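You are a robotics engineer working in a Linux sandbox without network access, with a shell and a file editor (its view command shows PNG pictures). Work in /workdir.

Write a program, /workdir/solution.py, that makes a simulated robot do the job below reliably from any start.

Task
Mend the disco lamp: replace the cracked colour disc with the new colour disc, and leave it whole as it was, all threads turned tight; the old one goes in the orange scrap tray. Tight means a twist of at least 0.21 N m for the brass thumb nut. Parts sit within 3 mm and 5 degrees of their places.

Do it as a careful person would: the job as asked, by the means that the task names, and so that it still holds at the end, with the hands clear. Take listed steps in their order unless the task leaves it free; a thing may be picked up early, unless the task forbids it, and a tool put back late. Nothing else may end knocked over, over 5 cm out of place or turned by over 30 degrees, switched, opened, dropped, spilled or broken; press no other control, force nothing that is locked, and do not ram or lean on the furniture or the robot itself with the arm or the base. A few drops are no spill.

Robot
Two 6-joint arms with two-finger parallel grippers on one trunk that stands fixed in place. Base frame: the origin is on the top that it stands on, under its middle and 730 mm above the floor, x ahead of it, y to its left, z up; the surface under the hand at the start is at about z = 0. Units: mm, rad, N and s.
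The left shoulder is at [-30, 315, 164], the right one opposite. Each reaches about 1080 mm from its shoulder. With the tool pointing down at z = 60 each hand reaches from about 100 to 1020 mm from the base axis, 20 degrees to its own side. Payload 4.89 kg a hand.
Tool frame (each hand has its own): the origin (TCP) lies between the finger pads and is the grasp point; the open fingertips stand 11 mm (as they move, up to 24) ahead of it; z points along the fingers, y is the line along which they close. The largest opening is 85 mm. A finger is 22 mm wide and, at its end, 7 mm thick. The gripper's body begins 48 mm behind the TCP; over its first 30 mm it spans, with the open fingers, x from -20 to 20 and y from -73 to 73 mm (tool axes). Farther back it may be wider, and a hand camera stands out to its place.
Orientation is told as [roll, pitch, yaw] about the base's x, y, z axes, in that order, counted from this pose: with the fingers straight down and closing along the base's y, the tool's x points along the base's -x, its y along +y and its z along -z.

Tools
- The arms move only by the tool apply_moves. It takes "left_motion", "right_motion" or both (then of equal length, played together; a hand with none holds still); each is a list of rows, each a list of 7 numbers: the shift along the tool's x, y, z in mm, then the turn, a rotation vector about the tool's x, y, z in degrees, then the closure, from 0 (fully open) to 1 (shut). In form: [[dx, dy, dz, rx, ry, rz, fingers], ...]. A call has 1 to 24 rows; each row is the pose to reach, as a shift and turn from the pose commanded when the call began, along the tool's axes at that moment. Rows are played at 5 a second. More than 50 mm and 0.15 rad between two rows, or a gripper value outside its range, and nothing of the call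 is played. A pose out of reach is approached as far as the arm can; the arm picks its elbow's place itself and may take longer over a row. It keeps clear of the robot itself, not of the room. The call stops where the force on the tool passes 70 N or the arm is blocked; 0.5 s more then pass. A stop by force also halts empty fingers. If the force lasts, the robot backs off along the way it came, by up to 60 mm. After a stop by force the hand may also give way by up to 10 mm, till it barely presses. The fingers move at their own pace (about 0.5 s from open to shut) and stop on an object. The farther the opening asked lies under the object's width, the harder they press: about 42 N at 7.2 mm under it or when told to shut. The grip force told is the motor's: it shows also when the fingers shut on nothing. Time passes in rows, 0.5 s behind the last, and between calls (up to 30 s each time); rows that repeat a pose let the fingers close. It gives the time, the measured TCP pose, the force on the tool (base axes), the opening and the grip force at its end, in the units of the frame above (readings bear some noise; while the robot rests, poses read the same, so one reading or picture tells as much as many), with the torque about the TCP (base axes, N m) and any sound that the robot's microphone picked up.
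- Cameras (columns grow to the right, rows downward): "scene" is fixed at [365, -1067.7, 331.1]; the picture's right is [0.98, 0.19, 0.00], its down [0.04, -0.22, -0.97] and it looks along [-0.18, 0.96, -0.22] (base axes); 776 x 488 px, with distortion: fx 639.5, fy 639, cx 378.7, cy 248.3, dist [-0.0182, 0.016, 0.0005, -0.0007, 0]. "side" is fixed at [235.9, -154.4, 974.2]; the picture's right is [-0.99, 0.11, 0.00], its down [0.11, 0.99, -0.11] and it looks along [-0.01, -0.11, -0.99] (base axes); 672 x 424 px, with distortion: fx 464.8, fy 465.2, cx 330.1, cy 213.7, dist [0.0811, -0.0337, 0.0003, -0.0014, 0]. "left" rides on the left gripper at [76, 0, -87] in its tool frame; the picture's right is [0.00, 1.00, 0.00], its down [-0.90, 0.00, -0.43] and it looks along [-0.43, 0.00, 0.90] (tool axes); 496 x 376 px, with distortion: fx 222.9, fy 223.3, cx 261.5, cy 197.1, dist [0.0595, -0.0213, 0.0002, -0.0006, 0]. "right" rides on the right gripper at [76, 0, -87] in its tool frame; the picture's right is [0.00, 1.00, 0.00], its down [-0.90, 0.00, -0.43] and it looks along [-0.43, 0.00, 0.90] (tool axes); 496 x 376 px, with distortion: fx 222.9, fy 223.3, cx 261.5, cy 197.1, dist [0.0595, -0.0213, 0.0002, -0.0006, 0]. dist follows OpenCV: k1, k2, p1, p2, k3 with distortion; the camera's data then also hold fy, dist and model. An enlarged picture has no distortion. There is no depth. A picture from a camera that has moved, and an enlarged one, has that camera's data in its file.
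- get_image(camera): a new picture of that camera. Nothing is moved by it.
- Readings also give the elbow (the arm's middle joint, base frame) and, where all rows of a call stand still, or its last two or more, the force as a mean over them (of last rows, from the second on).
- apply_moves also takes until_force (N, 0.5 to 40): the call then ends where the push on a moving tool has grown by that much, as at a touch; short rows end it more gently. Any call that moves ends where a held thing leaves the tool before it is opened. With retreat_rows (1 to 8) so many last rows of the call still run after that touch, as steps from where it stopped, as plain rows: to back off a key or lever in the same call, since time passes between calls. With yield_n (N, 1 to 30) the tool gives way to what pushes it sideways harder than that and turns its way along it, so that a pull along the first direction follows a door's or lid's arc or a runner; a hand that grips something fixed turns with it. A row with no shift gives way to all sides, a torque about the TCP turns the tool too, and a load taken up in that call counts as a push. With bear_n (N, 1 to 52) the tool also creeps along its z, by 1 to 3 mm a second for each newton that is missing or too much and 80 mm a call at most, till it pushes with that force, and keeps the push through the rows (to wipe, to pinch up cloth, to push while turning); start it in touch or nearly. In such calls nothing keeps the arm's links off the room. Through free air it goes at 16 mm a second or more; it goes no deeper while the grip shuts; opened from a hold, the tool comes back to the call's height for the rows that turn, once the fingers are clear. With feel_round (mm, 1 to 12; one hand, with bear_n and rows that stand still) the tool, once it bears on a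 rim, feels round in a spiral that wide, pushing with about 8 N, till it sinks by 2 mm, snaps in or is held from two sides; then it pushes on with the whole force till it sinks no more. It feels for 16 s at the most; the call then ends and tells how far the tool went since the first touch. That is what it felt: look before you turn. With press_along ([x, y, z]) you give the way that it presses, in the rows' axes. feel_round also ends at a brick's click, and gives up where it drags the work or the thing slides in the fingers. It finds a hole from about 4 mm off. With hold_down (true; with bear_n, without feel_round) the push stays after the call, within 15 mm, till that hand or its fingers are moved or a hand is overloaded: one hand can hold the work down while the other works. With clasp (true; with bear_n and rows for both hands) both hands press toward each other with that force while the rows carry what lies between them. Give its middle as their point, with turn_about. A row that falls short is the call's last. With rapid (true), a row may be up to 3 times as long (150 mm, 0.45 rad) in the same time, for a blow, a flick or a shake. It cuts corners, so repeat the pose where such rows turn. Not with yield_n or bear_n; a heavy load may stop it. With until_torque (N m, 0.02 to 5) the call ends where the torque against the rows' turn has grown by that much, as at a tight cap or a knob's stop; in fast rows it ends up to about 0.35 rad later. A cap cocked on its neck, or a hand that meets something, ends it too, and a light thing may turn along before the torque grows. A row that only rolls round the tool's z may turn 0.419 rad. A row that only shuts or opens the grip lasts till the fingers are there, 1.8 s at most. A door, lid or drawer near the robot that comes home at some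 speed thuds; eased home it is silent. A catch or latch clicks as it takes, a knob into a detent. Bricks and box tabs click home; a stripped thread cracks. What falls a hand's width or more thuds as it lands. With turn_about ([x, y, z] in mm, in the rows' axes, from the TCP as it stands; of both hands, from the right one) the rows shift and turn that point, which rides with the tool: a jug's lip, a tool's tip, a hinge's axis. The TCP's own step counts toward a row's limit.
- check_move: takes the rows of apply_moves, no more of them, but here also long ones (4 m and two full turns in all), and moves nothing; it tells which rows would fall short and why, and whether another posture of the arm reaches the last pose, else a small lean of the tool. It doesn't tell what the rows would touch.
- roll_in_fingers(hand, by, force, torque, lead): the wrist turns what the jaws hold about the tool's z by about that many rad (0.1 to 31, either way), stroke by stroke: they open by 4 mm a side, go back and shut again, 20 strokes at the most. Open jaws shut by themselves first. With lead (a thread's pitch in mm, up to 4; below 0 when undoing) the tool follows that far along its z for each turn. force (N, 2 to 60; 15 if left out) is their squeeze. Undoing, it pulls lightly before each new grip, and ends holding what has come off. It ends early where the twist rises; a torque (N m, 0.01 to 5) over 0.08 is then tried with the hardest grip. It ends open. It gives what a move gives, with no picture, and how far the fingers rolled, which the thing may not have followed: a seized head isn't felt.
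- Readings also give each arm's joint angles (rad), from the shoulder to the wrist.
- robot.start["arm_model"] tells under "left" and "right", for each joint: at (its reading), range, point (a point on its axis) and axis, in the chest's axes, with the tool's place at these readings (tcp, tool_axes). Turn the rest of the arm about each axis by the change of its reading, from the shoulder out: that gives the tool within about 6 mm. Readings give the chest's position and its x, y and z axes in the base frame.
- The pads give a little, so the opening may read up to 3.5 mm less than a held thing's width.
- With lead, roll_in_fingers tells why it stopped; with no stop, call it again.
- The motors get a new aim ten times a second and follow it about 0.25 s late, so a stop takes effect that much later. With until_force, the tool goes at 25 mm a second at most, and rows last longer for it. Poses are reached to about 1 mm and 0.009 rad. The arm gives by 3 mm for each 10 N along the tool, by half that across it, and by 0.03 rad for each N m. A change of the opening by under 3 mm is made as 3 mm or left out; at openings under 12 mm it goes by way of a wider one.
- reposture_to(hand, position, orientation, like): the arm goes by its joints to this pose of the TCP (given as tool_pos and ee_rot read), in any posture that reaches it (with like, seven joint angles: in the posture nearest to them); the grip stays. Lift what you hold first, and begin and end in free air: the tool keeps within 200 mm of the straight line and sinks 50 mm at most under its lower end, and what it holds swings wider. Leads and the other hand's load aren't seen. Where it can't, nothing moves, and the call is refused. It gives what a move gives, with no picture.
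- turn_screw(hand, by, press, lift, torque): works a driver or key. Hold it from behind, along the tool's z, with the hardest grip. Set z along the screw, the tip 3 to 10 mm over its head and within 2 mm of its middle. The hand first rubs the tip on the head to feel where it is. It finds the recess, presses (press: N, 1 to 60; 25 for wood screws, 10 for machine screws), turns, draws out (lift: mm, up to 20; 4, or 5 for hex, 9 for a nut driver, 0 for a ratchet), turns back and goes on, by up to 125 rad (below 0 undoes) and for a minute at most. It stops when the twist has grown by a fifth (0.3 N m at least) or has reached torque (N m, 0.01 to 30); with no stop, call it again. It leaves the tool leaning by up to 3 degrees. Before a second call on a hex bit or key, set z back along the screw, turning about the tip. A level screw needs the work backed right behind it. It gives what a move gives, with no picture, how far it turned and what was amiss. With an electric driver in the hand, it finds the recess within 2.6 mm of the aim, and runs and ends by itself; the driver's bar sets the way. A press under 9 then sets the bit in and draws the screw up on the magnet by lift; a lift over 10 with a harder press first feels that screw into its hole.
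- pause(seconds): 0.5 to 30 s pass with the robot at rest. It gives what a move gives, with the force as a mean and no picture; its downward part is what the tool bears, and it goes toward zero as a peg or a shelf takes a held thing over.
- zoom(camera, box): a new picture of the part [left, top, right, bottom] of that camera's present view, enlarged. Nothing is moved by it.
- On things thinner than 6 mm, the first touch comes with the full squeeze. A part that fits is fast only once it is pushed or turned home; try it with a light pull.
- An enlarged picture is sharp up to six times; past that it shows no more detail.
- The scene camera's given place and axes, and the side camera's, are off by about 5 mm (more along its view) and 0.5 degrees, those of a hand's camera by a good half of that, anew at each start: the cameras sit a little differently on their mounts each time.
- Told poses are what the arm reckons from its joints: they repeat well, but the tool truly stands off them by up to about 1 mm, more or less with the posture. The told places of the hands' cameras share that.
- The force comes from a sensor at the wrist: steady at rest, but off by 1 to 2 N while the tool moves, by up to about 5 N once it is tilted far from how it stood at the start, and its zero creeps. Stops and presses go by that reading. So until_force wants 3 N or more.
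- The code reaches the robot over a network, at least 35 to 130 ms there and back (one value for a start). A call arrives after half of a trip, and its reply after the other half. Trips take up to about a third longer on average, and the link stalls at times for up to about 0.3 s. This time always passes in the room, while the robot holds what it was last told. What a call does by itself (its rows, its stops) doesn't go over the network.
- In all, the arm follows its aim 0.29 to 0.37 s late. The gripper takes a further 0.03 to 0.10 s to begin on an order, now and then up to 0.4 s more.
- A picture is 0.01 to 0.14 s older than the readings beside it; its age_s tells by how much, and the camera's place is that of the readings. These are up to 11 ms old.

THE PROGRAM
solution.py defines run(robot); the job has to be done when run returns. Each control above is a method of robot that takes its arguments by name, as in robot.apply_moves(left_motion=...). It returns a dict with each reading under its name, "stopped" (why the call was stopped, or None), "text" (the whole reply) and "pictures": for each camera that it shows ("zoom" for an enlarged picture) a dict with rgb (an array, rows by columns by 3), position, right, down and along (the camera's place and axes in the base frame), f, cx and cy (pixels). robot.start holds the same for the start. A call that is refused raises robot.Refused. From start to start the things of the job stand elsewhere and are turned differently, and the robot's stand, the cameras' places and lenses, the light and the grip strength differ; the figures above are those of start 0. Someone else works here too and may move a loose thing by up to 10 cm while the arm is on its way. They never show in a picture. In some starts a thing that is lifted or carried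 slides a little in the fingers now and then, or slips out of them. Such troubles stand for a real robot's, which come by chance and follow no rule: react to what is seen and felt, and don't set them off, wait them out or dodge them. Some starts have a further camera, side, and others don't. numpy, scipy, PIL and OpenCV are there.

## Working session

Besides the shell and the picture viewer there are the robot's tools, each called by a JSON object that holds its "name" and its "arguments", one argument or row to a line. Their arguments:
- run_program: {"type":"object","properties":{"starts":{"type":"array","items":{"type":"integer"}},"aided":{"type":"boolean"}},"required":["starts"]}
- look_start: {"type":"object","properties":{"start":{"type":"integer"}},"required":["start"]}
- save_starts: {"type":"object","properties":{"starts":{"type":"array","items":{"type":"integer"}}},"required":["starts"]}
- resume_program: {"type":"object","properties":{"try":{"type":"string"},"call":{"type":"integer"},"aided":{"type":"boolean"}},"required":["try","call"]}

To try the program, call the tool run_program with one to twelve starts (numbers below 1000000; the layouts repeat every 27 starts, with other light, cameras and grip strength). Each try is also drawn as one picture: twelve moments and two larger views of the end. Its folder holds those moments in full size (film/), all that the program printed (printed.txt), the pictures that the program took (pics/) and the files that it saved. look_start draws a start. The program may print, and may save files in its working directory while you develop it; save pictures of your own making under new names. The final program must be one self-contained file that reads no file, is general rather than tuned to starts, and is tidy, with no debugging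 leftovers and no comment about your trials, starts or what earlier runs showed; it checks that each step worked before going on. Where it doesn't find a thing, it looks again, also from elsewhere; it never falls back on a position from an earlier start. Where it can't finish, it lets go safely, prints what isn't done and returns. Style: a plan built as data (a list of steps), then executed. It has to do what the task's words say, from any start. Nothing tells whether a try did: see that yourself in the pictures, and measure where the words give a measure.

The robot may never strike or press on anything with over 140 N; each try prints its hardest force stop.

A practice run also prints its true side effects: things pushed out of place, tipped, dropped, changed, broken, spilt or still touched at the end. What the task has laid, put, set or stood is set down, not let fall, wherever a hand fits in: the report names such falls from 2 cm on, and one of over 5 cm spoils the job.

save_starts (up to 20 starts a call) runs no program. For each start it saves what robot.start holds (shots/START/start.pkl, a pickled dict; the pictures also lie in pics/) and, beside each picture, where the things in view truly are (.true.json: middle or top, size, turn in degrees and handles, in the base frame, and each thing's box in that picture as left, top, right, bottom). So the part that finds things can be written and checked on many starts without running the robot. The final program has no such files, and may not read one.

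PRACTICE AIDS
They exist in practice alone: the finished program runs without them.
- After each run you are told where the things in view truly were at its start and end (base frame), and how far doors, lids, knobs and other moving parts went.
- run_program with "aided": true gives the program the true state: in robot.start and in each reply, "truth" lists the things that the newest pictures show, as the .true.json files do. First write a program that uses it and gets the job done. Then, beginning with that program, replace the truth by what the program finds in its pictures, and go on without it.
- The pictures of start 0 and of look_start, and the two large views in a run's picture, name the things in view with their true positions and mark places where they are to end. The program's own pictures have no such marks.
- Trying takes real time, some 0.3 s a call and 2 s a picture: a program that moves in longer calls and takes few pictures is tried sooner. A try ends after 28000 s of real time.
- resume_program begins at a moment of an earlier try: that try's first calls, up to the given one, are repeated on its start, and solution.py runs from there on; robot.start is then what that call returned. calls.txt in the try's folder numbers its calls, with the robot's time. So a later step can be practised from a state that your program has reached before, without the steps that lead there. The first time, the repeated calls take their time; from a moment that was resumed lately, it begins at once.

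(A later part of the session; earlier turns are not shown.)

View /workdir/pics/m1.png

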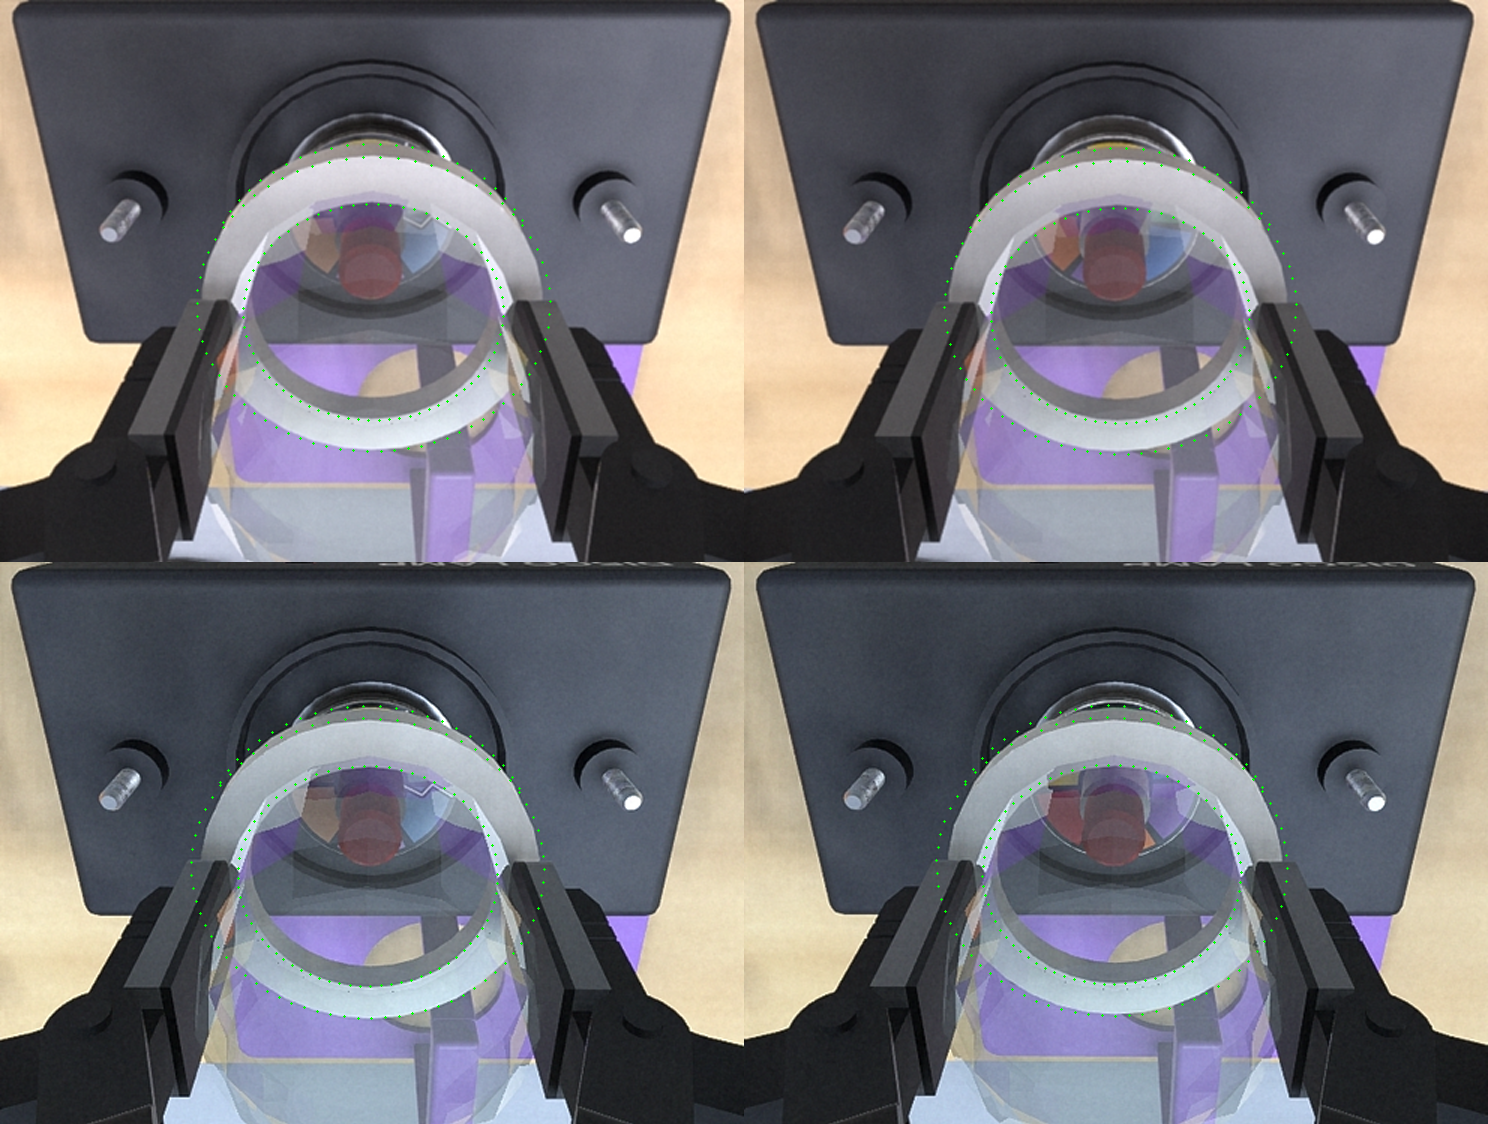

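```bash
cd /workdir && ls && ls dev && cat dev/see.py && cat dev/lib2.py
```

```text
dev
last.sh
lm.py
montage.py
pics
runs
shots
show.py
solution.py
start0
tools_summary.py
e1.py
e2.py
e3.py
e4.py
e5.py
e6.py
e7.py
e8.py
e9.py
keys.py
lib.py
lib2.py
rings.py
see.py
t1.py
t2.py
t3.py
t4.py
vis0.py
import cv2
import numpy as np
from scipy.optimize import least_squares
from scipy.spatial.transform import Rotation

UP = np.array([0.0, 0.0, 1.0])


def unit(v):
    return np.asarray(v, float) / np.linalg.norm(v)


def about_z(degrees):
    return Rotation.from_euler("z", degrees, degrees=True).as_matrix()


def swing(a, b):
    """The least rotation that takes direction a to direction b."""
    n = np.cross(a, b)
    size = np.linalg.norm(n)
    return Rotation.from_rotvec(n / max(size, 1e-12) * np.arctan2(size, a @ b)).as_matrix()


class View:
    """A picture with its camera; fix is the camera's mounting error (shift and turn)."""

    def __init__(self, picture, fix=np.zeros(6)):
        self.picture = picture
        self.focal = np.array([picture["f"], picture.get("fy", picture["f"])])
        self.middle = np.array([picture["cx"], picture["cy"]])
        self.dist = picture.get("dist", [0] * 5)
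        axes = Rotation.from_matrix(np.column_stack([picture[k] for k in ("right", "down", "along")]))
        self.place = picture["position"] + axes.apply(fix[:3])
        self.axes = (axes * Rotation.from_rotvec(fix[3:])).as_matrix()

    def depth(self, points):
        return (points - self.place) @ self.axes[:, 2]

    def pixel(self, points):
        q = (points - self.place) @ self.axes
        x, y = (np.clip(q[..., i] / np.maximum(q[..., 2], 1e-3), -1.6, 1.6) for i in (0, 1))
        k1, k2, p1, p2, k3 = self.dist
        r = x * x + y * y
        grow = 1 + r * (k1 + r * (k2 + r * k3))
        bent = [x * grow + 2 * p1 * x * y + p2 * (r + 2 * x * x), y * grow + p1 * (r + 2 * y * y) + 2 * p2 * x * y]
        return np.stack(bent, -1) * self.focal + self.middle

    def sample(self, image, points, border=cv2.BORDER_CONSTANT):
        return cv2.remap(image, self.pixel(points).astype(np.float32), None, cv2.INTER_LINEAR, borderMode=border)

    def tones(self):
        """The picture on a scale that shows edges in shade as well as in light."""
        return cv2.GaussianBlur(np.log(self.picture["rgb"].astype(np.float32) + 25), (0, 0), 1.0)


def grid(middle, axes, half, step):
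    """A square of points about middle, along the first two of the axes."""
    line = np.arange(-round(half / step), round(half / step) + 1) * step
    return middle + line[None, :, None] * axes[:, 0] + line[:, None, None] * axes[:, 1]


def spokes(view, top, axis, arc):
    """Directions round the axis, over an arc (degrees, counted from the camera's side)."""
    side = unit(np.cross(axis, view.place - top))
    angles = np.radians(np.arange(arc[0] + 2.5, arc[1], 5))[:, None]
    return np.cos(angles) * np.cross(side, axis) + np.sin(angles) * side


def hunt_rings(view, rings, top, axis, reach):
    """The place within reach of top at which edges follow the rings best."""
    step = max(0.2, reach / 70)
    axes, tones, n = swing(UP, axis), view.tones(), round(reach / step)
    score = np.zeros((2 * n + 1, 2 * n + 1))
    for radius, under, arc in rings:
        flat = view.sample(tones, grid(top - under * axis, axes, reach + radius + 2 * step, step), cv2.BORDER_REPLICATE)
        flat = cv2.GaussianBlur(flat, (0, 0), 1.0)
        gx, gy = cv2.Sobel(flat, -1, 1, 0), cv2.Sobel(flat, -1, 0, 1)
        for x, y, _ in spokes(view, top, axis, arc)[::2] @ axes:
            i, j = (len(flat) // 2 - n + round(radius * d / step) for d in (y, x))
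            window = np.s_[i:i + 2 * n + 1, j:j + 2 * n + 1]
            across = np.linalg.norm(gx[window] * x + gy[window] * y, axis=2)
            along = np.linalg.norm(gx[window] * y - gy[window] * x, axis=2)
            score += np.maximum(across - along, 0) / (across + 0.3)
    return grid(top, axes, reach, step)[np.unravel_index(score.argmax(), score.shape)]


def fit_rings(view, rings, top, axis, loose_height=0.0, loose_tilt=0.0, spans=(0.9, 0.5, 0.3)):
    """Fit coaxial rings to the picture's edges: top, axis and the share of the rings that is seen.

    The height (mm) and the tilt (degrees) stay within about their loose figures of those given.
    """
    tones, axes = view.tones(), swing(UP, axis)
    ways = [spokes(view, top, axis, arc) for _, _, arc in rings]
    shape = np.vstack([radius * way - under * axis for (radius, under, _), way in zip(rings, ways)])
    tangents = np.cross(axis, np.vstack(ways))
    scale = view.focal[0] / view.depth(top)
    near = max(0.1, 0.8 / scale)

    def pose(x):
        return top + axes @ (x[:3] * [1, 1, loose_height]), Rotation.from_rotvec(
            axes[:, :2] @ x[3:] * loose_tilt, degrees=True).as_matrix()

    def outline(x, shift=0):
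        place, turn = pose(x)
        return view.pixel(place + (shape + shift) @ turn.T)

    x = np.zeros(5)
    for span in spans:
        at = outline(x)
        normal = (outline(x, 0.1 * tangents) - at)[:, ::-1] * [1, -1]
        normal /= np.linalg.norm(normal, axis=1, keepdims=True)
        offsets = np.linspace(-1, 1, 41) * max(span * scale, 3)
        line = at[:, None] + offsets[:, None] * normal[:, None]
        ahead, behind = (cv2.remap(tones, (line + s * normal[:, None]).astype(np.float32), None, cv2.INTER_CUBIC,
                                   borderMode=cv2.BORDER_REPLICATE) for s in (1, -1))
        slope = np.linalg.norm(ahead - behind, axis=2)
        best = slope.argmax(1)
        edges = at + offsets[best, None] * normal
        clear = (best > 0) & (best < 40) & (slope.max(1) > 0.02)

        def misses(x):
            return clear * np.sum((outline(x) - edges) * normal, axis=1) / scale

        x = least_squares(lambda x: np.r_[misses(x), x[2:] * near], x, loss="cauchy", f_scale=max(near, span / 4)).x
    place, turn = pose(x)
    return place, turn @ axis, np.mean(clear & (abs(misses(x)) < near))
import time,pickle
def down(yaw): return Rot.from_euler('z',yaw,degrees=True).as_matrix()@DOWN
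def rz(a): return Rot.from_euler('z',a,degrees=True).as_matrix()
class Arm:
    def __init__(s,robot,hand,shared):
        s.r=robot; s.h=hand; s.sh=shared; s.gap=85; s.ap=s.p; s.aR=s.R; s.fix=np.zeros(6); s.log=[]; s.pic=robot.start['pictures'].get(hand)
    def get(s,k): return s.sh['last'][f'{s.h}_{k}']
    p=property(lambda s: np.array(s.get('tool_pos')))
    R=property(lambda s: Rot.from_euler('xyz',s.get('ee_rot')).as_matrix()@DOWN)
    width=property(lambda s: s.get('width'))
    q6=property(lambda s: np.degrees(s.get('joint angles')[6]))
    yaw=property(lambda s: np.degrees(np.arctan2(-s.aR[1,0],-s.aR[0,0])))
    def note(s,r,tag=''):
        if f'{s.h}_tool_pos' in r: s.sh['last']=r
        extra=[l[:110] for l in r['text'].split('\n') if not l.startswith(('left_','right_','chest','t:','left joints','right joints','stops so','hardest press'))]
        print(tag,'n',s.r._n-1,'t',r.get('t'),'p',s.p,'e',s.p-s.ap,'rot',np.degrees(s.get('ee_rot')).round(1),'F',s.get('contact_force'),'T',s.get('wrist_torque'),'w',s.width,'g',s.get('grip_force'),extra or '')
        return r
    def play(s,poses,tag='',free=True,**kw):
        for i in range(0,len(poses),24):
            rows=[]; prev=np.zeros(3)
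            for p,R,gap in poses[i:i+24]:
                w=Rot.from_matrix(s.aR.T@R).as_rotvec(degrees=True); n=np.linalg.norm(w)
                if n>1e-6:
                    w=min((w/n*(n+360*k) for k in (-1,0,1)),key=lambda c:np.linalg.norm(c-prev))
                prev=w
                rows.append([float(x) for x in (*(s.aR.T@(p-s.ap)),*w,np.clip(1-gap/85,0,1))])
            r=s.r.apply_moves(**{s.h+'_motion':rows},**kw); s.sh['last']=r; s.gap=gap
            if r['stopped'] or 'out of reach' in r['text'] or 'bear_n' in kw:
                if r['stopped'] and "row's line" in r['stopped'] and np.linalg.norm(p-s.ap)>0.5 and np.allclose(R,s.aR,atol=0.02):
                    u=(p-s.ap)/np.linalg.norm(p-s.ap); s.ap=s.ap+u*((s.p-s.ap)@u)
                else: s.ap,s.aR=s.p,s.R
                return s.note(r,tag)
            s.ap,s.aR=np.array(p,float),R
            s.note(r,tag)
            if free:
                s.ap=s.ap+0.25*(s.p-s.ap); s.aR=s.aR@Rot.from_rotvec(0.25*Rot.from_matrix(s.aR.T@s.R).as_rotvec()).as_matrix()
        return r
    def path(s,pts,step=48,gap=None):
        out=[]; p0,R0=s.ap,s.aR; gap=s.gap if gap is None else gap
        for p,R in pts:
            p=np.array(p,float); R=R0 if R is None else R
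            w=Rot.from_matrix(R0.T@R).as_rotvec(degrees=True)
            n=max(1,int(np.ceil(np.linalg.norm(p-p0)/step)))
            extra=abs(w[2])-7*n
            if extra>7:
                m=int(np.ceil(extra/23)); roll=np.sign(w[2])*min(abs(w[2]),23*m)
                out+=[(p0,R0@rz(roll*k/m),gap) for k in range(1,m+1)]; R0=out[-1][1]; w=Rot.from_matrix(R0.T@R).as_rotvec(degrees=True)
            n=max(n,int(np.ceil(np.linalg.norm(w)/8)))
            out+=[(p0+(p-p0)*k/n,R0@Rot.from_rotvec(w*k/n,degrees=True).as_matrix(),gap) for k in range(1,n+1)]
            p0,R0=p,R
        return out
    def go(s,p,R=None,step=48,gap=None,tag='go',**kw): return s.play(s.path([(p,R)],step,gap),tag,**kw)
    def over(s,p,R=None,z=170,gap=None):
        return s.play(s.path([([*s.ap[:2],max(z,s.ap[2])],None),([p[0],p[1],max(z,p[2])],R),(p,None)],gap=gap),'over')
    def jaw(s,w,n=1): return s.play([(s.ap,s.aR,w)]*n,'jaw',free=False)
    def roll(s,deg,gap,dz=0,rate=23.7,tag='roll',lead=True,**kw):
        n=int(np.ceil(abs(deg)/rate)); 
        return s.play(([(s.ap,s.aR,gap)] if lead and gap!=s.gap else [])+[(s.ap+[0,0,dz*k/n],s.aR@rz(deg*k/n),gap) for k in range(1,n+1)],tag,free=False,**kw)
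    def cam(s):
        pic=dict(s.pic); pic['position']=s.p+s.R@[76.4,0,-86.7]; pic['right']=s.R[:,1]; pic['along']=s.R@[-0.4302,0,0.9027]; pic['down']=s.R@[-0.9027,0,-0.4302]
        return View(pic,s.fix)
    def look(s,tag,P=None,mm=25):
        if P is None: r=s.r.get_image(camera=s.h); pic=r['pictures'][s.h]
        else:
            v=s.cam(); u=v.px(P); h=min(187,mm*v.f[0]/((np.array(P)-v.p)@v.R[:,2])); w=h*1.32
            x=np.clip(u[0],w,496-w); y=np.clip(u[1],h,376-h)
            r=s.r.zoom(camera=s.h,box=[float(x-w),float(y-h),float(x+w),float(y+h)]); pic=r['pictures']['zoom']
        s.log.append(dict(tag=tag,pic=pic,truth=r.get('truth'),p=s.p,R=s.R,w=s.width,fix=s.fix.copy(),n=s.r._n-1)); s.truth=r.get('truth')
        return View(pic,s.fix)
    def tr(s,name):
        for t in s.truth or []:
            if name in t['name']: print('   TRUE',t['name'],t.get('centre'),t.get('yaw'),t.get('tilt'),t.get('foot_top_z'))
def truth(r,name): return [t for t in r.get('truth',[]) if name in t['name']]
def findc(v,n,radii,half=14,which=0):
    img,g=v.plan(n,half+max(radii),0.25); S=ringscore(img,0.25,radii); j,i=np.unravel_index(S.argmax(),S.shape); c=np.array(n,float)+[g[i],g[j],0]
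    x,q=circ(edges(v,c,radii[which])[0],c,radii[which]); print('   found',x,round(q,2),S.max().round(2))
    return np.array([x[0],x[1],n[2]])
```

```bash
cd /workdir && cat dev/e8.py && cat dev/e9.py && cat dev/keys.py; cat lm.py; cat show.py; cat montage.py
```

```text
def run(robot):
    sh={'last':robot.start}; L,R=Arm(robot,'left',sh),Arm(robot,'right',sh)
    g=truth(robot.start,'guard')[0]; c=np.array([*g['centre'][:2],0]); a=g['yaw']
    A,B=(L,R) if c[1]>0 else (R,L)
    try: job(robot,A,B,c,a)
    finally: pickle.dump(A.log,open('log.pkl','wb'))
def job(robot,A,B,c,a):
    F={'c':c,'a':a}
    P=lambda x,y,z: F['c']+rz(F['a'])@[x,y,z]
    Q=lambda x,y,z: c+rz(a)@[x,y,z]
    sc=View(robot.start['pictures']['scene'])
    def scene(Pt,mm):
        u=sc.px(Pt); h=mm*sc.f[0]/np.linalg.norm(Pt-sc.p)
        try: robot.zoom(camera='scene',box=[float(u[0]-h*1.5),float(u[1]-h),float(u[0]+h*1.5),float(u[1]+h)])
        except robot.Refused: pass
    B.over([420,450*(1 if B.h=='left' else -1),430],down(0),z=420)
    A.over(P(0,20,330),down(a+90),z=380); A.look('survey')
    obs=[]
    for p,y in ((P(0,0,250),a+90),(P(0,0,175),a+170),(P(0,0,175),a+10)):
        A.go(p,down(y))
        for k,sg in enumerate((1,-1)):
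            v=A.look('nut',P(68*sg,0,83)); obs.append((k,v,v.px(findc(v,P(68*sg,0,83),[3.33,13.2]))))
    def f(x): return np.concatenate([v.set(x[:6]).hit(u,83)[:2]-x[6+2*k:8+2*k] for k,v,u in obs]+[x[:3]*0.03,x[3:6]*20,[np.linalg.norm(x[6:8]-x[8:])-136]])
    o=least_squares(f,np.r_[np.zeros(6),P(68,0,0)[:2],P(-68,0,0)[:2]]); A.fix=o.x[:6]; print('CAL',o.x[:3],np.degrees(o.x[3:6]),o.x[6:],np.sqrt(np.mean(o.fun**2)))
    def setframe(n1,n2):
        F['c']=np.array([*(n1[:2]+n2[:2])/2,0]); d=n1-n2; F['a']=np.degrees(np.arctan2(d[1],d[0])); print('FRAME',F,np.linalg.norm(d[:2]))
    setframe(o.x[6:8],o.x[8:])
    sgn=1 if A.h=='right' else -1      # joint 6 grows by sgn * roll about the tool's z
    def setdown(p,yaw,gap,name):
        A.over(p+[0,0,8],down(yaw),z=F.get('z',150)); A.go(p-[0,0,6],step=3,until_force=3,tag='touch'); z=A.p[2]
        A.jaw(A.width+4); A.look(name+' released'); A.tr(name); A.jaw(gap); return z
    parks=[Q(185,120,42),Q(245,120,42)]
    for sg,park in zip((1,-1),parks):
        A.over(P(68*sg,0,135),down(a+90),z=170,gap=37)
        n=findc(A.look('nut',P(68*sg,0,83)),P(68*sg,0,83),[3.33,13.2])
        A.go([*n[:2],97],step=20); A.roll(166-sgn*A.q6,37)
        A.jaw(18)
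        for i in range(4): A.roll(-4,18,tag='crack')
        A.roll(-316,22,0.9); 
        for i in range(8):
            A.roll(332,35); A.roll(-332,22,0.92 if i<7 else 0)
            if i in (5,6,7): A.look('nut held',A.p-[0,0,12],30); A.tr('nut')
        A.go(A.ap+[0,0,6],step=2,until_force=4,tag='pull')
        A.go(A.ap+[0,0,24]); A.roll(-sgn*A.q6*0+((A.yaw-(a+90)+180)%360-180),22)
        A.look('nut held',A.p-[0,0,25],32); A.tr('nut')
        F['z']=170; setdown(park,a+90,37,'nut')
        A.go(park+[0,0,45]); A.look('nut parked',park-[0,0,15]); A.tr('nut')
    def studs(z=77):
        return [findc(A.look('stud',P(68*sg,0,z),14),P(68*sg,0,z),[2.1],6) for sg in (1,-1)]
    A.over(P(0,0,190),down(a+90),gap=30); A.look('guard on'); A.tr('housing'); setframe(*studs())
    # guard
    A.go(P(0,0,147),down(F['a']+90),step=25); A.jaw(0); A.look('guard held'); gp,gR=A.ap.copy(),A.aR
    A.go(gp+[0,0,20],step=5,until_force=8,tag='lift'); A.look('guard held'); A.tr('guard'); scene(P(0,0,90),60)
    A.go(gp+[0,0,70],step=15); A.look('guard held'); A.tr('guard')
    F['z']=217; gz=setdown(Q(-25,116,147-52),a+90,30,'guard'); A.go(A.ap+[0,0,50]); A.look('guard parked'); A.tr('guard')
    # dome
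    A.over(P(0,0,160),down(a+90),z=160,gap=82); A.look('dome on'); A.look('dome on',P(0,0,70),55); A.tr('dome'); scene(P(0,0,75),45); studs()
    A.go(P(0,0,86),step=25); A.look('dome on',P(0,0,70),55); A.jaw(50); dp=A.ap.copy(); A.look('dome held',P(0,0,70),55)
    A.go(dp+[0,0,15],step=5,until_force=8,tag='lift'); A.go(dp+[0,0,55]); A.look('dome held'); A.look('dome held',P(0,0,100),65); A.tr('dome'); scene(P(0,0,85),55)
    F['z']=141; dz=setdown(Q(118,116,86-45),a+90,80,'dome'); A.go(A.ap+[0,0,70]); A.look('dome parked'); A.look('dome parked',Q(118,116,25),55); A.tr('dome')
    # cap
    A.over(P(0,0,145),down(a+90),z=145,gap=28); A.look('cap on'); A.look('cap on',P(0,0,80),45); A.look('cap on',P(0,0,90),20); A.tr('cap'); scene(P(0,0,70),30)
    A.go(P(0,0,108),step=20); A.jaw(0); cp=A.ap.copy(); A.look('cap held',P(0,0,90),20)
    for i in range(6): A.go(A.ap+[0,0,1.5],free=False,tag='pull')
    A.go(cp+[0,0,35],step=5,until_force=20); A.look('cap held',P(0,0,108),30); A.tr('cap'); A.tr('housing'); scene(P(0,0,85),35)
    F['z']=145; cz=setdown(Q(125,10,108-72),a+0,28,'cap'); A.go(A.ap+[0,0,45]); A.look('cap parked'); A.look('cap parked',Q(125,10,20),20); A.tr('cap')
    # old disc
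    A.over(P(0,0,135),down(a+90),z=135,gap=30); A.look('old on'); A.look('old on',P(0,0,72),45); A.tr('cracked')
    A.go(P(0,0,92),step=20); A.jaw(0); op=A.ap.copy(); A.look('old held',P(0,0,72),35)
    A.go(op+[0,0,12],step=4,until_force=10,tag='lift'); A.go(op+[0,0,45]); A.look('old held'); A.look('old held',P(0,0,100),45); A.tr('cracked'); scene(P(0,0,80),40)
    F['z']=140; setdown(Q(210,-5,92-49),a+90,30,'cracked'); A.go(A.ap+[0,0,60]); A.look('old in tray'); A.tr('cracked')
    A.over(P(0,0,140),down(a+90),z=140); A.look('bare'); A.look('bare',P(0,0,65),50); A.look('bare',P(0,0,80),20); studs(); scene(P(0,0,65),30); scene(P(68,0,65),25)
    A.go(P(0,0,200),down(a+0)); A.look('bare'); A.look('bare',P(0,0,65),50); A.tr('housing')
    # new disc
    A.go(P(-120,60,200),down(a+90)); A.look('new'); d=np.array([t for t in A.truth if 'new' in t['name']][0]['centre'],float)
    A.go([*d[:2],85]); n=findc(A.look('new',d,35),[*d[:2],27],[3.4,9])
    A.go([*n[:2],39],step=20); A.jaw(0); A.go(A.ap+[0,0,30]); A.look('new held',A.p-[0,0,20],35); A.tr('new')
    A.over(op+[0,0,45],down(a+90),z=140); A.look('new held'); A.look('new held',P(0,0,100),45)
    A.go(op+[0,0,33]); A.go(op-[0,0,3],step=4,until_force=4,tag='insert'); A.jaw(30); A.go(op+[0,0,45]); A.look('new on',P(0,0,72),45); A.tr('new')
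    A.over(Q(125,10,cz+45),down(a),z=140,gap=28); A.go(Q(125,10,cz),step=20); A.jaw(0)
    A.over(cp+[0,0,30],down(a+90),z=145); A.look('cap held',P(0,0,108),30); A.tr('cap')
    A.go(cp+[0,0,14]); A.go(cp+[0,0,8],step=3,until_force=4,tag='insert')
    for i in range(12):
        A.go(A.ap-[0,0,1.5],free=False,tag='push')
        if A.get('contact_force')[2]>25: break
    A.go(A.ap+[0,0,6],free=False); A.jaw(28); A.go(cp+[0,0,40]); A.look('cap on',P(0,0,90),20); A.tr('cap')
    A.over(Q(118,116,dz+70),down(a+90),z=145,gap=82); A.go(Q(118,116,dz),step=25); A.jaw(50)
    A.over(dp+[0,0,55],z=141); A.look('dome held',P(0,0,100),65); A.go(dp+[0,0,12],step=20); A.go(dp-[0,0,4],step=3,until_force=4,tag='insert'); A.jaw(82); A.go(dp+[0,0,70]); A.look('dome on',P(0,0,70),55); A.tr('dome')
    A.over(Q(-25,116,gz+45),z=160,gap=30); A.go(Q(-25,116,gz),step=25); A.jaw(0)
    A.over(gp+[0,0,70],gR,z=217); A.look('guard held'); A.go(gp+[0,0,22],step=15); A.look('guard held'); A.go(gp-[0,0,4],step=3,until_force=4,tag='insert'); A.jaw(30); A.go(gp+[0,0,45]); A.look('guard on'); A.tr('guard'); setframe(*studs())
    # one nut
    park=parks[0]; A.over(park+[0,0,45],down(a+90),z=190,gap=37); n=findc(A.look('nut parked',park-[0,0,15]),park-[0,0,15],[3.33,13.2])
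    A.go([*n[:2],41],step=20); A.jaw(22); A.over(P(68,0,130),z=170); A.look('nut held',A.p-[0,0,25],32); A.tr('nut')
    A.roll(-166-sgn*A.q6,22); A.go(P(68,0,113)); A.go(P(68,0,99),step=3,until_force=3,tag='insert')
    for i in range(6):
        A.roll(332,22,-0.92); A.roll(-332,35)
        A.look('nut on',A.p-[0,0,12],30); A.tr('nut')
    for i in range(5):
        r=A.roll(166,22,-0.46,rate=8,until_torque=0.07)
        if r['stopped']: break
        if i%2: A.roll(-332,35)
    A.look('nut on',A.p-[0,0,12],30); A.tr('nut'); A.tr('housing')
    A.roll(-60,35); A.jaw(15)
    for i in range(14):
        A.roll(2.5,15,tag='tight'); A.look('nut on',A.p-[0,0,12],30); A.tr('nut'); A.tr('housing')
        if abs(A.get('wrist_torque')[2])>0.36: break
    A.jaw(37); A.go(A.ap+[0,0,70]); A.look('end')
def run(robot):
    sh={'last':robot.start}
    t=robot.start['t']; key=min(KEYS,key=lambda k:abs(k-t)); hand,f3,fr,c,a=KEYS[key]; print('key',key,t)
    pic=robot.get_image(camera=hand)['pictures'][hand]
    robot.start.setdefault('pictures',{}); robot.start['pictures'][hand]=pic
    A=Arm(robot,hand,sh); A.fix=np.r_[f3,np.radians(fr)]; A.gap=22; A.aR=down(a+90)
    robot.start['pictures']['scene']=robot.get_image(camera='scene')['pictures']['scene']
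    try: job(robot,A,np.array([*c,0]),a)
    finally: pickle.dump(A.log,open('log.pkl','wb'))
def job(robot,A,c,a):
    F={'c':c,'a':a}
    P=lambda x,y,z: F['c']+rz(F['a'])@[x,y,z]
    Q=lambda x,y,z: c+rz(a)@[x,y,z]
    sc=View(robot.start['pictures']['scene'])
    def scene(Pt,mm):
        u=sc.px(Pt); h=mm*sc.f[0]/np.linalg.norm(Pt-sc.p)
        try: robot.zoom(camera='scene',box=[float(u[0]-h*1.5),float(u[1]-h),float(u[0]+h*1.5),float(u[1]+h)])
        except robot.Refused: pass
    sgn=1 if A.h=='right' else -1
    def setdown(p,yaw,gap,name):
        A.over(p+[0,0,8],down(yaw),z=F.get('z',150)); A.go(p-[0,0,6],step=3,until_force=3,tag='touch'); z=A.p[2]
        A.jaw(A.width+4); A.jaw(gap); return z
    parks=[Q(185,120,42),Q(245,120,42)]
    F['z']=190; setdown(parks[1],a+90,37,'nut'); A.go(parks[1]+[0,0,45]); A.look('nut parked',parks[1]-[0,0,15]); A.tr('nut')
    def studs(z=77):
        return [findc(A.look('stud',P(68*sg,0,z),14),P(68*sg,0,z),[2.1],6) for sg in (1,-1)]
    A.over(P(0,0,190),down(a+90),z=190,gap=30); A.look('guard on'); A.tr('housing'); A.tr('guard'); studs()
    A.go(P(0,0,147),down(F['a']+90),step=25); A.jaw(0); A.look('guard held'); gp,gR=A.ap.copy(),A.aR
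    A.go(gp+[0,0,20],step=5,until_force=8,tag='lift'); A.look('guard held'); A.tr('guard'); scene(P(0,0,90),60)
    A.go(gp+[0,0,70],step=15); A.look('guard held'); A.look('guard held',P(68,0,131),25); A.look('guard held',P(-68,0,131),25); A.tr('guard'); A.tr('dome'); scene(P(0,0,120),80)
    F['z']=217; gz=setdown(Q(-25,116,147-52),a+90,30,'guard'); A.go(A.ap+[0,0,50]); A.look('guard parked'); A.tr('guard')
    A.over(P(0,0,160),down(a+90),z=160,gap=82); A.look('dome on'); A.look('dome on',P(0,0,70),55); A.tr('dome'); scene(P(0,0,75),45); studs()
    A.go(P(0,0,86),step=25); A.look('dome on',P(0,0,70),55); A.jaw(50); dp=A.ap.copy(); A.look('dome held',P(0,0,70),55)
    A.go(dp+[0,0,15],step=5,until_force=8,tag='lift'); A.go(dp+[0,0,55]); A.look('dome held'); A.look('dome held',P(0,0,100),65); A.tr('dome'); scene(P(0,0,85),55)
    F['z']=141; dz=setdown(Q(118,116,86-45),a+90,80,'dome'); A.go(A.ap+[0,0,70]); A.look('dome parked'); A.look('dome parked',Q(118,116,25),55); A.tr('dome')
    A.over(P(0,0,145),down(a+90),z=145,gap=28); A.look('cap on'); A.look('cap on',P(0,0,80),45); A.look('cap on',P(0,0,90),20); A.tr('cap'); scene(P(0,0,70),30)
    A.go(P(0,0,108),step=20); A.jaw(0); cp=A.ap.copy(); A.look('cap held',P(0,0,90),20)
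    for i in range(6): A.go(A.ap+[0,0,1.0],free=False,tag='pull')
    A.go(cp+[0,0,35],step=5,until_force=20); A.look('cap held',P(0,0,108),30); A.tr('cap'); A.tr('housing'); scene(P(0,0,85),35)
    F['z']=145; cz=setdown(Q(125,10,108-72),a+0,28,'cap'); A.go(A.ap+[0,0,45]); A.look('cap parked'); A.look('cap parked',Q(125,10,20),20); A.tr('cap')
    A.over(P(0,0,135),down(a+90),z=135,gap=30); A.look('old on'); A.look('old on',P(0,0,72),45); A.tr('cracked')
    A.go(P(0,0,92),step=20); A.jaw(0); op=A.ap.copy(); A.look('old held',P(0,0,72),35)
    A.go(op+[0,0,12],step=4,until_force=10,tag='lift'); A.go(op+[0,0,45]); A.look('old held'); A.look('old held',P(0,0,100),45); A.tr('cracked'); scene(P(0,0,80),40)
    F['z']=140; setdown(Q(210,-5,92-49),a+90,30,'cracked'); A.go(A.ap+[0,0,60]); A.look('old in tray'); A.tr('cracked')
    A.over(P(0,0,140),down(a+90),z=140); A.look('bare'); A.look('bare',P(0,0,65),50); A.look('bare',P(0,0,80),20); studs(); scene(P(0,0,65),30); scene(P(68,0,65),25)
    A.go(P(0,0,200),down(a+0)); A.look('bare'); A.look('bare',P(0,0,65),50); A.tr('housing')
    A.go(P(-120,60,200),down(a+90)); A.look('new'); d=np.array([t for t in A.truth if 'new' in t['name']][0]['centre'],float)
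    A.go([*d[:2],85]); n=findc(A.look('new',d,35),[*d[:2],27],[3.4,9])
    A.go([*n[:2],39],step=20); A.jaw(0); A.go(A.ap+[0,0,30]); A.look('new held',A.p-[0,0,20],35); A.tr('new')
    A.over(op+[0,0,45],down(a+90),z=140); A.look('new held'); A.look('new held',P(0,0,100),45)
    A.go(op+[0,0,33]); A.go(op-[0,0,3],step=4,until_force=4,tag='insert'); A.jaw(30); A.go(op+[0,0,45]); A.look('new on',P(0,0,72),45); A.tr('new')
    A.over(Q(125,10,cz+45),down(a),z=140,gap=28); A.go(Q(125,10,cz),step=20); A.jaw(0)
    A.over(cp+[0,0,30],down(a+90),z=145); A.look('cap held',P(0,0,108),30); A.tr('cap')
    A.go(cp+[0,0,14]); A.go(cp+[0,0,-2],step=3,until_force=4,tag='insert'); A.look('cap held',P(0,0,95),25); A.tr('cap')
    for i in range(12):
        A.go(A.ap-[0,0,1.5],free=False,tag='push')
        if A.get('contact_force')[2]>22: break
    A.go(A.ap+[0,0,6],free=False); A.jaw(28); A.go(cp+[0,0,40]); A.look('cap on',P(0,0,90),20); A.tr('cap')
    A.over(Q(118,116,dz+70),down(a+90),z=145,gap=82); A.go(Q(118,116,dz),step=25); A.jaw(50)
    A.over(dp+[0,0,55],z=141); A.look('dome held',P(0,0,100),65); A.go(dp+[0,0,12],step=20); A.go(dp-[0,0,4],step=3,until_force=4,tag='insert'); A.jaw(82); A.go(dp+[0,0,70]); A.look('dome on',P(0,0,70),55); A.tr('dome')
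    A.over(Q(-25,116,gz+45),z=160,gap=30); A.go(Q(-25,116,gz),step=25); A.jaw(0)
    A.over(gp+[0,0,70],gR,z=217); A.look('guard held'); A.go(gp+[0,0,22],step=15); A.look('guard held'); A.look('guard held',P(68,0,82),25); A.look('guard held',P(-68,0,82),25); A.tr('guard')
    A.go(gp-[0,0,4],step=3,until_force=4,tag='insert'); A.jaw(30); A.go(gp+[0,0,45]); A.look('guard on'); A.tr('guard'); A.tr('housing'); studs()
    for sg,park in zip((1,-1),parks):
        A.over(park+[0,0,45],down(a+90),z=190,gap=37); n=findc(A.look('nut parked',park-[0,0,15]),park-[0,0,15],[3.33,13.2])
        A.go([*n[:2],41],step=20); A.jaw(22); A.over(P(68*sg,0,130),z=190); A.look('nut held',A.p-[0,0,25],32); A.tr('nut')
        A.roll(-166-sgn*A.q6,22); A.go(P(68*sg,0,113)); A.go(P(68*sg,0,99),step=3,until_force=3,tag='insert'); A.look('nut on',A.p-[0,0,12],30); A.tr('nut')
        if sg==1:
            for i in range(6):
                A.roll(332,22,-0.92); A.roll(-332,35)
                A.look('nut on',A.p-[0,0,12],30); A.tr('nut')
            for i in range(5):
                r=A.roll(166,22,-0.46,rate=8,until_torque=0.07)
                if r['stopped']: break
                if i%2: A.roll(-332,35)
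            A.look('nut on',A.p-[0,0,12],30); A.tr('nut'); A.tr('housing')
            A.roll(-60,35); A.jaw(15)
            for i in range(14):
                A.roll(2.5,15,tag='tight'); A.look('nut on',A.p-[0,0,12],30); A.tr('nut'); A.tr('housing')
                if abs(A.get('wrist_torque')[2])>0.33: break
        else:
            for i in range(5):
                A.roll(332,22,-0.92); A.roll(-332,35)
            A.look('nut on',A.p-[0,0,12],30); A.tr('nut')
            for i in range(3):
                r=robot.roll_in_fingers(hand=A.h,by=9,force=20,torque=0.3,lead=1.0); A.note(r,'rif'); print(r['text'][-600:]); A.ap,A.aR=A.p,A.R; A.gap=A.width
                A.look('nut on',A.p-[0,0,12],30); A.tr('nut'); A.tr('housing')
                if 'twist' in r['text'] or 'torque' in (r['stopped'] or ''): break
        A.jaw(37); A.go(A.ap+[0,0,70]); A.look('end'); A.tr('housing')
KEYS={197.2: ('right', [-0.73, -2.6, 1.03], [-0.02, -0.22, -0.09], [262.44, -261.44], -44.89315696234727), 196.7: ('left', [1.15, 2.9, 0.32], [0.34, -0.18, -0.11], [250.52, 80.17], -90.11413474580566), 192.2: ('right', [2.6, 1.76, 1.51], [0.16, -0.23, -0.13], [263.62, -261.84], -45.25643873656413), 193.3: ('right', [-1.79, 0.4, -3.03], [0.3, -0.06, -0.0], [261.58, -260.78], -44.79257446681677)}
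# montage of log pictures: lm.py run cols width n1 n2 ... (call numbers) or tag regex
import sys,pickle,cv2,numpy as np,re
run,cols,w=sys.argv[1],int(sys.argv[2]),int(sys.argv[3]); sel=sys.argv[4:]
L=pickle.load(open(f'runs/{run}/log.pkl','rb'))
S=[l for l in L if any((str(l['n'])==s) if s.isdigit() else re.search(s,l['tag']) for s in sel)] if sel else L
ims=[]
for l in S:
    i=l['pic']['rgb'][...,::-1].copy(); h=int(i.shape[0]*w/i.shape[1]); i=cv2.resize(i,(w,h),interpolation=cv2.INTER_AREA if w<i.shape[1] else cv2.INTER_CUBIC)
    cv2.putText(i,f"{l['n']} {l['tag']}",(3,14),0,0.5,(0,255,255),1); ims.append(i)
H=max(i.shape[0] for i in ims); rows=(len(ims)+cols-1)//cols
M=np.zeros((rows*H,cols*w,3),np.uint8)
for k,i in enumerate(ims): M[k//cols*H:k//cols*H+i.shape[0],k%cols*w:k%cols*w+w]=i
cv2.imwrite('pics/m1.png',M); print(M.shape,len(ims))
import re,sys
t=open(f'runs/{sys.argv[1]}/printed.txt').read().split('\n')
for l in t:
    if re.match(r'(left_|right_|chest|.{0,12}\]$)',l) or not l.strip(): continue
    l=re.sub(r' e \[.*?\]','',l); l=re.sub(r' +',' ',l); l=l.replace("['stopped in row","[stop")
    print(l[:150])
import sys,cv2,numpy as np
out,cols,w=sys.argv[1],int(sys.argv[2]),int(sys.argv[3]); fs=sys.argv[4:]
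ims=[]
for f in fs:
    i=cv2.imread(f)
    if i is None: i=np.zeros((100,150,3),np.uint8)
    h=int(i.shape[0]*w/i.shape[1]); i=cv2.resize(i,(w,h),interpolation=cv2.INTER_AREA if w<i.shape[1] else cv2.INTER_CUBIC)
    cv2.putText(i,f.replace('pics/','')[-28:],(3,14),0,0.45,(0,255,255),1); ims.append(i)
H=max(i.shape[0] for i in ims)
rows=(len(ims)+cols-1)//cols
M=np.zeros((rows*H,cols*w,3),np.uint8)
for k,i in enumerate(ims): M[k//cols*H:k//cols*H+i.shape[0],k%cols*w:k%cols*w+w]=i
cv2.imwrite(out,M)
```

```bash
cd /workdir && cat dev/t3.py dev/t4.py; ls runs; ls runs/012*; ls shots/0 shots/0/pics; cat shots/0/pics/000_scene.true.json | head -c 3000; nproc; free -g
```

```text
import sys,pickle; sys.path.insert(0,'dev')
from see import *
np.set_printoptions(precision=2,suppress=True,linewidth=200)
ALL=(0,360); NEAR=(-60,60); FAR=(120,240)
M=dict(nut=[(3.33,0,ALL),(13.2,0,ALL)], disc=[(3.4,0,ALL),(9,0,ALL),(23.5,14.85,NEAR),(22.25,14.8,NEAR)], dome=[(36,0,NEAR),(36,0,FAR),(26.6,0,ALL)],cap=[(6,0,ALL),(7.5,1.55,ALL),(7.5,16,NEAR)],hole=[(4.1,0,ALL)])
for run in ('012_start1','013_start7'):
    L=pickle.load(open(f'runs/{run}/log.pkl','rb')); print(run)
    def go(l,m,p,reach=6,**k):
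        v=View(l['pic'],l['fix']); R=l['R']; ax=-R[:,2]; p=l['p']+R@p; t=hunt_rings(v,M[m],p,ax,reach); r=fit_rings(v,M[m],t,ax); f=fit_rings(v,M[m],r[0],ax,2,4)
        print(l['n'],l['tag'],m,'z',l['p'][2],(r[0]-l['p'])@R,round(r[2],2),'| free',(f[0]-l['p'])@R,np.degrees(f[1]@R)[:2],round(f[2],2))
    k=0
    for l in L:
        z='fy' not in l['pic']; t=l['tag']
        if not z: continue
        if t=='dome held': go(l,'dome',[0,0,25])
        if t=='cap held': go(l,'cap',[0,0,11])
        if t in('old held','new held'): go(l,'disc',[0,0,12])
        if t=='nut held': go(l,'nut',[0,0,14.3])
        if t=='guard held': go(l,'hole',[0,68*(1-2*(k%2))*-1,82.3]); k+=1
import sys,pickle; sys.path.insert(0,'dev')
from see import *
ALL=(0,360); NEAR=(-60,60); FAR=(120,240)
def draw(v,rings,top,ax,s=2):
    im=cv2.resize(v.picture['rgb'][...,::-1],None,fx=s,fy=s,interpolation=cv2.INTER_CUBIC)
    for r,u,arc in rings:
        for p in v.pixel(top-u*ax+r*spokes(v,top,ax,arc)): cv2.circle(im,tuple(int(round(x)) for x in (p+.5)*s-.5),1,(0,255,0),-1)
    return im
if __name__=='__main__':
  out=[]
  for run in ('012_start1','013_start7'):
    L=pickle.load(open(f'runs/{run}/log.pkl','rb')); row=[]
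    for l in L:
        if l['n'] in (43,142):
            v=View(l['pic'],l['fix']); R=l['R']; print(l['pic']['rgb'].shape)
            row.append(draw(v,[(36,0,ALL),(26.6,0,ALL),(36,7.2,NEAR)],l['p']+R@[0,0,25.1],-R[:,2],1.5))
    out.append(np.hstack(row))
  cv2.imwrite('pics/m1.png',np.vstack(out))
002_start0
004_start0
005_start0
005_start4
006_start0
007_start0
008_start0
009_start13
009_start2
009_start3
009_start7
009_start8
009_start9
010_start8
011_start1
011_start12
011_start14
011_start7
012_start1
013_start7
calls.txt
film
film.png
log.pkl
pics
printed.txt
solution.py
shots/0:
pics
start.pkl

shots/0/pics:
000_left.json
000_left.png
000_left.true.json
000_right.json
000_right.png
000_right.true.json
000_scene.json
000_scene.png
000_scene.true.json
000_side.json
000_side.png
000_side.true.json
{"time_s": 0.0, "things": [{"name": "new colour disc", "centre": [115.0, -168.0, 18.0], "size": [48.0, 48.0, 18.0], "yaw": 166.0, "tilt": 0, "foot_top_z": [9.0, 27.0], "box": [314, 312, 346, 330]}, {"name": "prism dome", "centre": [262.0, -262.0, 85.0], "size": [72.0, 72.0, 62.0], "yaw": -45.0, "tilt": 0, "foot_top_z": [54.0, 116.0], "box": [400, 278, 441, 323]}, {"name": "purple dome guard", "centre": [262.0, -262.0, 100.0], "size": [172.0, 92.0, 78.0], "yaw": -45.0, "tilt": 0, "foot_top_z": [61.0, 139.0], "box": [356, 257, 486, 344]}, {"name": "red spindle cap", "centre": [262.0, -262.0, 89.0], "size": [15.0, 15.0, 16.0], "yaw": -45.0, "tilt": 0, "foot_top_z": [81.0, 97.0], "box": [413, 291, 425, 305]}, {"name": "brass thumb nut", "centre": [214.0, -214.0, 74.0], "size": [28.0, 28.0, 18.0], "yaw": -45.0, "tilt": 0, "foot_top_z": [65.0, 83.0], "box": [379, 288, 390, 304]}, {"name": "brass thumb nut", "centre": [310.0, -310.0, 74.0], "size": [28.0, 28.0, 18.0], "yaw": -45.0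, "tilt": 0, "foot_top_z": [65.0, 83.0], "box": [441, 313, 464, 332]}, {"name": "cracked colour disc", "centre": [262.0, -262.0, 71.0], "size": [48.0, 48.0, 18.0], "yaw": -45.0, "tilt": 0, "foot_top_z": [62.0, 80.0], "box": [400, 303, 436, 323]}, {"name": "disco scrap", "top": [407.0, -414.0, 13.0], "size": [104.0, 104.0], "yaw": -45.0}, {"name": "disco lamp leaflet", "centre": [461.0, -15.0, 133.0], "size": [420.0, 193.0, 265.0], "yaw": -42.0, "tilt": 0, "foot_top_z": [0.0, 265.0], "box": [428, 144, 719, 367]}, {"name": "orange scrap tray", "centre": [407.0, -414.0, 20.0], "size": [110.0, 110.0, 22.0], "yaw": -45.0, "tilt": 0, "foot_top_z": [9.0, 31.0], "box": [465, 371, 608, 452]}, {"name": "disco lamp housing", "centre": [262.0, -262.0, 50.0], "size": [190.0, 110.0, 82.0], "yaw": -45.0, "tilt": 0, "foot_top_z": [9.0, 91.0], "box": [347, 310, 497, 386]}, {"name": "disco lamp board", "centre": [297.0, -226.0, 15.0], "size": [560.0, 240.0, 29.0], "yaw": -45.0, "tilt": 0, "foot_top_z": [0.0, 29.0], "box": [279, 289, 686, 473]}]}2
               total        used        free      shared  buff/cache   available
Mem:               3           0           3           0           0           3
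Swap:              0           0           0
```

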